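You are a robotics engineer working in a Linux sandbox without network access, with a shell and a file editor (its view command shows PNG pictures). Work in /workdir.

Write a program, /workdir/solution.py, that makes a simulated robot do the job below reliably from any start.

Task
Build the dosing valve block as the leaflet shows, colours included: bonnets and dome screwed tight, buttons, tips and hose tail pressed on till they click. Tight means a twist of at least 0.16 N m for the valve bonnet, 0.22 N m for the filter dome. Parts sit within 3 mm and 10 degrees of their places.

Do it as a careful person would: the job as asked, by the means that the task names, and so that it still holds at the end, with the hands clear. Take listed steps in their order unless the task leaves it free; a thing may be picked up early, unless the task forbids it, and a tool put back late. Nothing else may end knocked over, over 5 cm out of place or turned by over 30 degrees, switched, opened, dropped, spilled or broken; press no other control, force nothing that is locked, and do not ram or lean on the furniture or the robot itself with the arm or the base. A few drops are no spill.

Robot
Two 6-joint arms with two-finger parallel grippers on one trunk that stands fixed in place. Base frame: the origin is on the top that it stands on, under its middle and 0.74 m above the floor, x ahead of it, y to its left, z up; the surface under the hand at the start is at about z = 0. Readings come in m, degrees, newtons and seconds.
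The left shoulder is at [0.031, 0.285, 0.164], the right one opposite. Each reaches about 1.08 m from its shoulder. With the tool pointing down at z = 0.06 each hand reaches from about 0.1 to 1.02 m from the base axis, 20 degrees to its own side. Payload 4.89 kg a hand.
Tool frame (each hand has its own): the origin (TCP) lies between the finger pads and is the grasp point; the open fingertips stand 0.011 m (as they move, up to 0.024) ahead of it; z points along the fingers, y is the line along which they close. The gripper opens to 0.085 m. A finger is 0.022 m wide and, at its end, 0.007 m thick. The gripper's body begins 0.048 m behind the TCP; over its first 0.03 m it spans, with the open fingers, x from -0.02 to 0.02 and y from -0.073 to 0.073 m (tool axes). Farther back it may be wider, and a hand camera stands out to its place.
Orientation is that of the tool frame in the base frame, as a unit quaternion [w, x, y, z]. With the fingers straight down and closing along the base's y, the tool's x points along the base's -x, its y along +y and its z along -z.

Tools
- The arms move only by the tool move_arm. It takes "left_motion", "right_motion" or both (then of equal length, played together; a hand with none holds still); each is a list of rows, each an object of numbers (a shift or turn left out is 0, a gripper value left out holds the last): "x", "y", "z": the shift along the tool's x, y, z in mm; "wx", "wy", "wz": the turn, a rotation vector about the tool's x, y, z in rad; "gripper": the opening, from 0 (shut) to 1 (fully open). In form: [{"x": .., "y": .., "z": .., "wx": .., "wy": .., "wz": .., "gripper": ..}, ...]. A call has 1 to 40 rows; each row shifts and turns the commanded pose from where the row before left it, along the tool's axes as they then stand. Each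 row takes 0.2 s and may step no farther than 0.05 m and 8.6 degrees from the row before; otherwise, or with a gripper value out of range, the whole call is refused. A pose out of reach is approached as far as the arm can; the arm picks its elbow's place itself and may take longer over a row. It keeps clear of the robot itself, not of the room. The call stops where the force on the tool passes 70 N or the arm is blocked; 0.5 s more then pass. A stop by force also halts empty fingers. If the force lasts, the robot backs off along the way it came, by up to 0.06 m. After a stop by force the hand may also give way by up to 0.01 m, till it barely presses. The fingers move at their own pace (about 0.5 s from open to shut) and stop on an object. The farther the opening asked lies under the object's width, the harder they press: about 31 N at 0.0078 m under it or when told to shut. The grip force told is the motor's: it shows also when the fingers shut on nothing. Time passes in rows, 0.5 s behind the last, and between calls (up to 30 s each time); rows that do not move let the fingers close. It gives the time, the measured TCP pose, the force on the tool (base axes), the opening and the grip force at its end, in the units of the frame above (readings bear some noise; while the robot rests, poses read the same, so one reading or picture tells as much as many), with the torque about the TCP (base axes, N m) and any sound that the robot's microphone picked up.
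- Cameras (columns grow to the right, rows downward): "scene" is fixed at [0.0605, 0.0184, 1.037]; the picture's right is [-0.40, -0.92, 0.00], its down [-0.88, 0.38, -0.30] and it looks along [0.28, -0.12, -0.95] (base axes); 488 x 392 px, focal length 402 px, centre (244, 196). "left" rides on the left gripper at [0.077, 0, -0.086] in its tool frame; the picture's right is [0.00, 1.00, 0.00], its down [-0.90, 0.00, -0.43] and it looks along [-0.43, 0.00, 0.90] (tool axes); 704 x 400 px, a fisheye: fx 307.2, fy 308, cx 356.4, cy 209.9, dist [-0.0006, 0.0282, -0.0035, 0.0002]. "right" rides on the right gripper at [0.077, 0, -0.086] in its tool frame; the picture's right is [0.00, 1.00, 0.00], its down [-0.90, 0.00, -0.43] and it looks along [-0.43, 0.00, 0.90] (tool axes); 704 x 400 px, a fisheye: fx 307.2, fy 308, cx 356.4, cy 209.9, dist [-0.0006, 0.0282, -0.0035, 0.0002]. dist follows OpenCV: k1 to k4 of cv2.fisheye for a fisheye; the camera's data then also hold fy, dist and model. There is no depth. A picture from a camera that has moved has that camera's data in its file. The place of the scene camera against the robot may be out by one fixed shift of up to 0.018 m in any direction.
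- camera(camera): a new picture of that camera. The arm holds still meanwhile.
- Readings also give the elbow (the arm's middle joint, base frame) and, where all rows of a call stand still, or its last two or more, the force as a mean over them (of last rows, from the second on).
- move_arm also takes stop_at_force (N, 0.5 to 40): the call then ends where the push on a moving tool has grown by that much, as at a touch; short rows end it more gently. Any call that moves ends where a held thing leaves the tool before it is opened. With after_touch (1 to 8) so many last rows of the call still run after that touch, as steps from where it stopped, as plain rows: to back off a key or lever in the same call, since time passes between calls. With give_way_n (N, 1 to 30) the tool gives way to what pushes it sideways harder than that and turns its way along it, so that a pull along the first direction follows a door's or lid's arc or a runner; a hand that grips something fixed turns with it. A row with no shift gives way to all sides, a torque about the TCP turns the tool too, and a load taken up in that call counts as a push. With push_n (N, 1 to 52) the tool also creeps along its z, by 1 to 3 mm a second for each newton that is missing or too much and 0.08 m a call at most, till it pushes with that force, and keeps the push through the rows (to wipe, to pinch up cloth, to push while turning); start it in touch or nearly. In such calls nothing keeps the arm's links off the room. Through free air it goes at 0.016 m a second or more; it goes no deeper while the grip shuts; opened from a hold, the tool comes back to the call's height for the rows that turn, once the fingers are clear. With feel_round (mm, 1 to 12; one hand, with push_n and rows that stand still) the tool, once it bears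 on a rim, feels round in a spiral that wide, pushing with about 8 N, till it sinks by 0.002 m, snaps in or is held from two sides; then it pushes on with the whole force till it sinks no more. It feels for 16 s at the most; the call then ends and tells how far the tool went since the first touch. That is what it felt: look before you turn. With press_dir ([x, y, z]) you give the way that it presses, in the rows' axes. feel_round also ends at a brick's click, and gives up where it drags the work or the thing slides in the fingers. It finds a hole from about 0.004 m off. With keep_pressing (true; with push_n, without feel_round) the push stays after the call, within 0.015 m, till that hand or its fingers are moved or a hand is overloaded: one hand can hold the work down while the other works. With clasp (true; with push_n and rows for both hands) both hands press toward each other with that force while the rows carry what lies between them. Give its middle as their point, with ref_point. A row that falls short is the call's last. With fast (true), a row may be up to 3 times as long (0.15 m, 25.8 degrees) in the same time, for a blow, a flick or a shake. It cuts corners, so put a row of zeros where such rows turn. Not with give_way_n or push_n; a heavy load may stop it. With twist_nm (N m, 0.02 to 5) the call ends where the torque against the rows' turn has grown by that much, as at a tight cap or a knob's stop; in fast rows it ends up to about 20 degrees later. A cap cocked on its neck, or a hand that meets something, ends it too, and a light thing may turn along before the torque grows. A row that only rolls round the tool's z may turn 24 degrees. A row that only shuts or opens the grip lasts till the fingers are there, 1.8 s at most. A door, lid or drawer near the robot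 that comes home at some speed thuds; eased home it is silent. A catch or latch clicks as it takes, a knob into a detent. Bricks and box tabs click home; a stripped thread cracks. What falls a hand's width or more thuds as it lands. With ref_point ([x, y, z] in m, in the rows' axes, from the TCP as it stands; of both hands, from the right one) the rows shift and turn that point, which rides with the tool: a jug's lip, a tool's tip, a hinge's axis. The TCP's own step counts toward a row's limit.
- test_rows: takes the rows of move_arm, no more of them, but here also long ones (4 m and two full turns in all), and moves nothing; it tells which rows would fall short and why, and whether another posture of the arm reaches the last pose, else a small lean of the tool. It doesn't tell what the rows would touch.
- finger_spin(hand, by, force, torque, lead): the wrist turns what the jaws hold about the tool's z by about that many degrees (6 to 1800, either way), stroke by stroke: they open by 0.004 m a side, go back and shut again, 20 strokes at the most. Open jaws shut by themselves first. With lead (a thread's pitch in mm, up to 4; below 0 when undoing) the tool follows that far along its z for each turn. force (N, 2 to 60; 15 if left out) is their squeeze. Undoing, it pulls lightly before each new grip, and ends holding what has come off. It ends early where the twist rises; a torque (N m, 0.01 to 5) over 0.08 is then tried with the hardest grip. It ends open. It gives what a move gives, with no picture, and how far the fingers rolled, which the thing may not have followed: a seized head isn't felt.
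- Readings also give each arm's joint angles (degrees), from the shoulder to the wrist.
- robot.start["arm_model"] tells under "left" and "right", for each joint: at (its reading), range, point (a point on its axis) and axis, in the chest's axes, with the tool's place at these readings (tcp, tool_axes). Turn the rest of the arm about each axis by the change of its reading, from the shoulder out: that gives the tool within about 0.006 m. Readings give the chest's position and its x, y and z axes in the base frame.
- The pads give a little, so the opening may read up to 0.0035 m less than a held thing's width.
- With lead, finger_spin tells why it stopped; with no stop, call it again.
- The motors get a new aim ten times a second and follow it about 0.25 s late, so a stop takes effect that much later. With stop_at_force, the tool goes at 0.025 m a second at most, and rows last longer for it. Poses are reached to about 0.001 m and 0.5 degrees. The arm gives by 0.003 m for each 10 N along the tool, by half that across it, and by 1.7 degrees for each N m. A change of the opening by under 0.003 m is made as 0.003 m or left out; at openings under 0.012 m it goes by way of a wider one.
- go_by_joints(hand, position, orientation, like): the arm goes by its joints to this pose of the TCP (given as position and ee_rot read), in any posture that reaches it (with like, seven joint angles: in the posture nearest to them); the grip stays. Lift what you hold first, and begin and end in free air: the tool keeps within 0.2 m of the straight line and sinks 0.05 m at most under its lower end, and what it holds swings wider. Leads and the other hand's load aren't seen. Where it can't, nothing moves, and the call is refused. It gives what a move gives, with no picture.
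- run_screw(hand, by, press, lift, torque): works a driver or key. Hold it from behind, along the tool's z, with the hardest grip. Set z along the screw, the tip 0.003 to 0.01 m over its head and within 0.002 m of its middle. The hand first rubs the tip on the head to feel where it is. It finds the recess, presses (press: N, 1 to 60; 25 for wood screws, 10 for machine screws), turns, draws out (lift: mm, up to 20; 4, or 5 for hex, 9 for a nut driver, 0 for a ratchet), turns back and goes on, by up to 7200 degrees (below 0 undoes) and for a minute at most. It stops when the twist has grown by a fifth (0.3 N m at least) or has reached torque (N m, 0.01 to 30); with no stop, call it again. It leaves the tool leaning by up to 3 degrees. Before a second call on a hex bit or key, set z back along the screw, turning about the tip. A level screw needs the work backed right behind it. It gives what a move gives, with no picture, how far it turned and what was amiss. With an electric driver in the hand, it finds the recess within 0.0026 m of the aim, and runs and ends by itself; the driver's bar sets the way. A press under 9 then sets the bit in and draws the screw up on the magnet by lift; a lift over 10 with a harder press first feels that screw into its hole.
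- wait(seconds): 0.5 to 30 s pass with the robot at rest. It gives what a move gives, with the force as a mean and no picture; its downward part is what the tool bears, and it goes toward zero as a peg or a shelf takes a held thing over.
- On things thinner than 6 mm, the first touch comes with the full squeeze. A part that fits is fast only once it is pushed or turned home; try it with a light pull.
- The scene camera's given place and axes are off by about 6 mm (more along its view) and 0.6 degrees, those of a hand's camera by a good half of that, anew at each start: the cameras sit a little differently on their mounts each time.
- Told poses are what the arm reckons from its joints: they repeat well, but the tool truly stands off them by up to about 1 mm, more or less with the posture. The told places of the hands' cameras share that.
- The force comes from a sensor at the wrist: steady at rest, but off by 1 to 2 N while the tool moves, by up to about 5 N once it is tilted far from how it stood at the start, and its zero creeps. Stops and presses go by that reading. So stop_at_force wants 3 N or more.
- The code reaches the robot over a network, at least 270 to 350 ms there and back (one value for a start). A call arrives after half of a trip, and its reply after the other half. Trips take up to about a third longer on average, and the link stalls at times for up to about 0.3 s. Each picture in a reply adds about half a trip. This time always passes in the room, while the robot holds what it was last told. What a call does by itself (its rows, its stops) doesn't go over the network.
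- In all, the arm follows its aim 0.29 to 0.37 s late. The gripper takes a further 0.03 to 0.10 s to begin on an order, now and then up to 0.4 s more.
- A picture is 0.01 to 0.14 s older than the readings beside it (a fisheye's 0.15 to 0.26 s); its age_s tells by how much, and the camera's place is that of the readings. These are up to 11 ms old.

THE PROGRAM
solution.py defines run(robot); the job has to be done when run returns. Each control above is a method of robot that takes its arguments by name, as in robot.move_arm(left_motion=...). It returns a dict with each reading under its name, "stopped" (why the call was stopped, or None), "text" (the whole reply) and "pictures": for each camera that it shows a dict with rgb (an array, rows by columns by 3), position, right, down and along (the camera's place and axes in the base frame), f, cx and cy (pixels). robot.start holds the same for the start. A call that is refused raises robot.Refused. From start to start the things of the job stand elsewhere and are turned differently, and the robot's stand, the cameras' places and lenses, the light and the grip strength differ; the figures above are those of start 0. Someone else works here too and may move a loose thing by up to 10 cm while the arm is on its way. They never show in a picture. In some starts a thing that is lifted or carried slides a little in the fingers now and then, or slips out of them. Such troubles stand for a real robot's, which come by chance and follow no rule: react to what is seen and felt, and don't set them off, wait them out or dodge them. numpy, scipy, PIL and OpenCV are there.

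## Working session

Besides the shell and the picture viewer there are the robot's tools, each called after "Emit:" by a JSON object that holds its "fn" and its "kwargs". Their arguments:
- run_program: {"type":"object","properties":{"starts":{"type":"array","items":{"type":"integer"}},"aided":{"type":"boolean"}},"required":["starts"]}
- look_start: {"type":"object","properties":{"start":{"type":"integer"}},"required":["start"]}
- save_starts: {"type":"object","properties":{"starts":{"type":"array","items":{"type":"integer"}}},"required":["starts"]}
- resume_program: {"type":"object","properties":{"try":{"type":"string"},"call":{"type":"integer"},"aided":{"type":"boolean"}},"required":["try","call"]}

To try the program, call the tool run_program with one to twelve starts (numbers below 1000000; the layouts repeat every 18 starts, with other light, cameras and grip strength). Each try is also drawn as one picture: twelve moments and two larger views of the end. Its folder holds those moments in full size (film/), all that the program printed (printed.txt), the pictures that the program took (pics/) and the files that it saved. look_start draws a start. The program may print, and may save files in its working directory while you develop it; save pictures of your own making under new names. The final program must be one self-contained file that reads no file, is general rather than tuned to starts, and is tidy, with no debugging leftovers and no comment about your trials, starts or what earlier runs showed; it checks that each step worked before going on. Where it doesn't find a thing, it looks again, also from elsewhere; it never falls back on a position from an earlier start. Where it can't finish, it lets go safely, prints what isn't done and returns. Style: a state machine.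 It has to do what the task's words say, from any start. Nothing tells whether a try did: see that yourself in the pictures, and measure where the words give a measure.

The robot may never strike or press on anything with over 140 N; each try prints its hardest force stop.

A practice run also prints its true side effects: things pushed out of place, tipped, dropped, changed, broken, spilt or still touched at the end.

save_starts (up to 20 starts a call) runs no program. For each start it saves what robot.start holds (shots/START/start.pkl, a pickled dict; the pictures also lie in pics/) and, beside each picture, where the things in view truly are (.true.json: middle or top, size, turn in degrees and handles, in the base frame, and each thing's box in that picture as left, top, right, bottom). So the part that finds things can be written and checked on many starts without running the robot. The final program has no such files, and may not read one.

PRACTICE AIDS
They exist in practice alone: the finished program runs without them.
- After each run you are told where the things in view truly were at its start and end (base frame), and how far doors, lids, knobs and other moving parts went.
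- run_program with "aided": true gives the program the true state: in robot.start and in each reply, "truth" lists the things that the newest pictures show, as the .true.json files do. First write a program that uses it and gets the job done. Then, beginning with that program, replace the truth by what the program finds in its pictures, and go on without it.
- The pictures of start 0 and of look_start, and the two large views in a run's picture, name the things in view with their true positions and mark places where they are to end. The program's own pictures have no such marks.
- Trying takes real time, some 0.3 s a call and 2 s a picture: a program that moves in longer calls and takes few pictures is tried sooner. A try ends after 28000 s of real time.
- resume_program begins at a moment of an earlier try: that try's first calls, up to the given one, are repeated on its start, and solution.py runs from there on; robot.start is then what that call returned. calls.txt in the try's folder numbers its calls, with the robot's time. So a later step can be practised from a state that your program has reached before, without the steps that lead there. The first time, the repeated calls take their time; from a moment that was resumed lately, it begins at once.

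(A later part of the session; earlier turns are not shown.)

View /workdir/v/a.png

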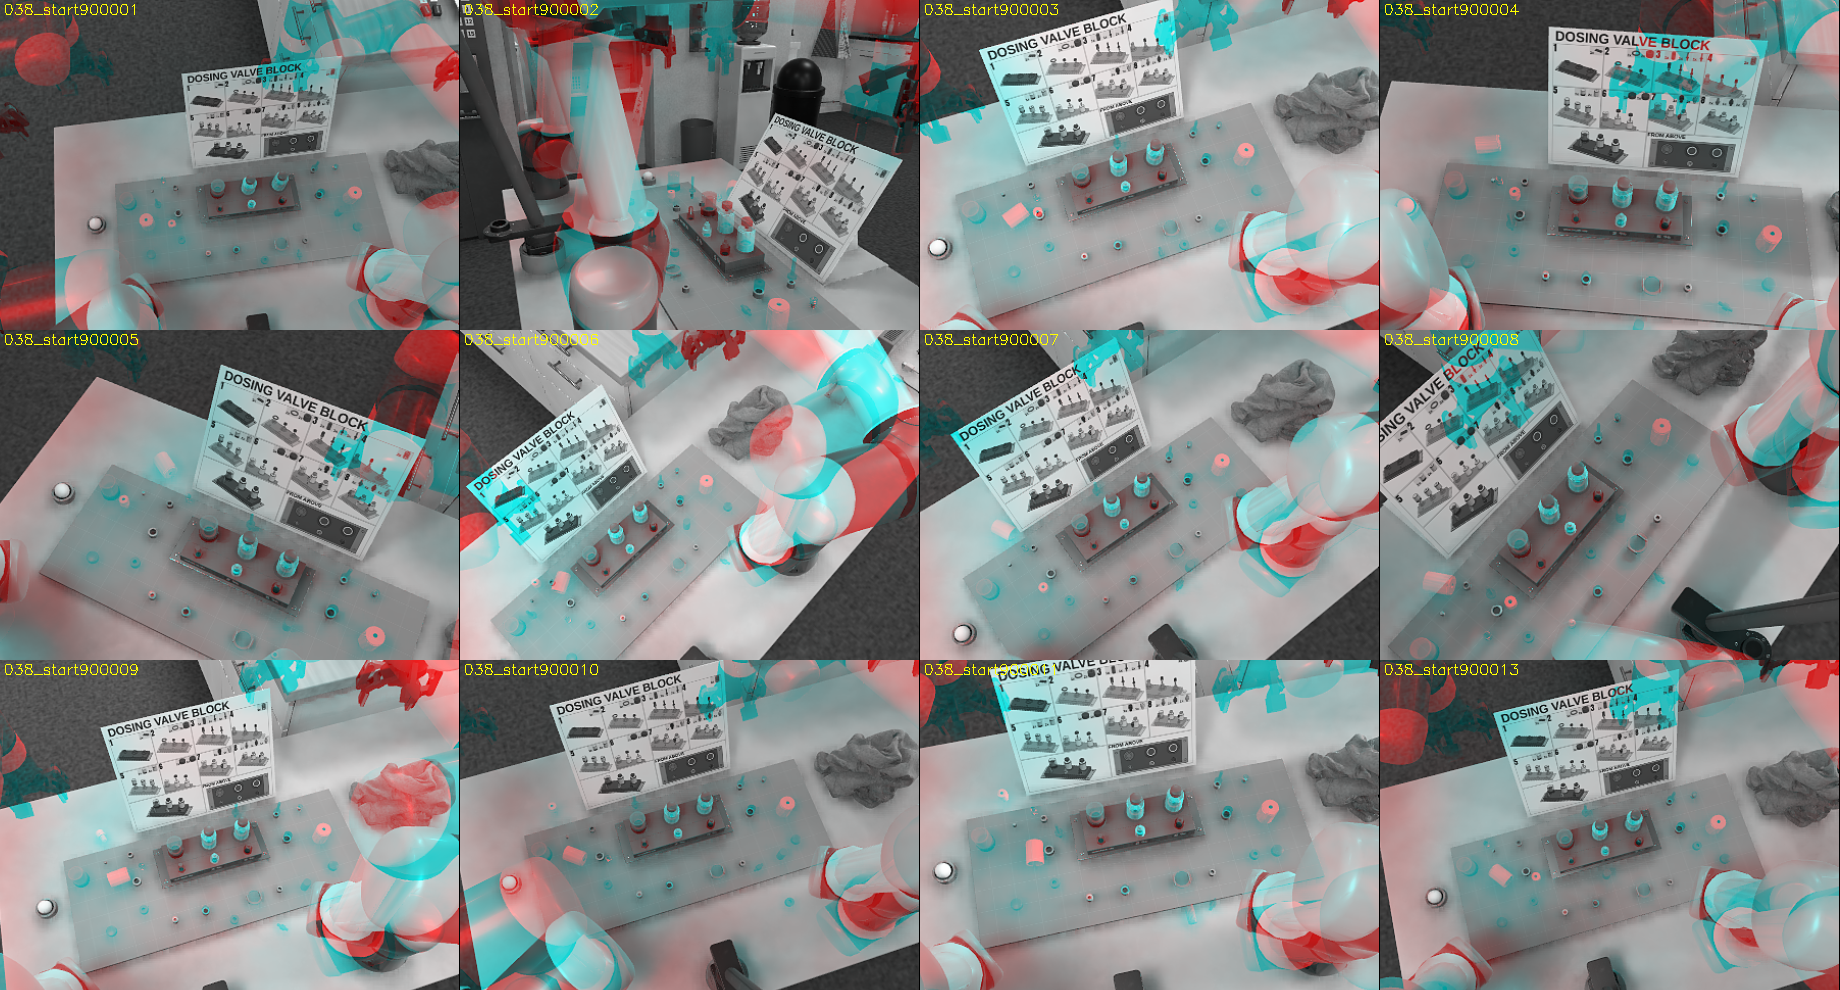

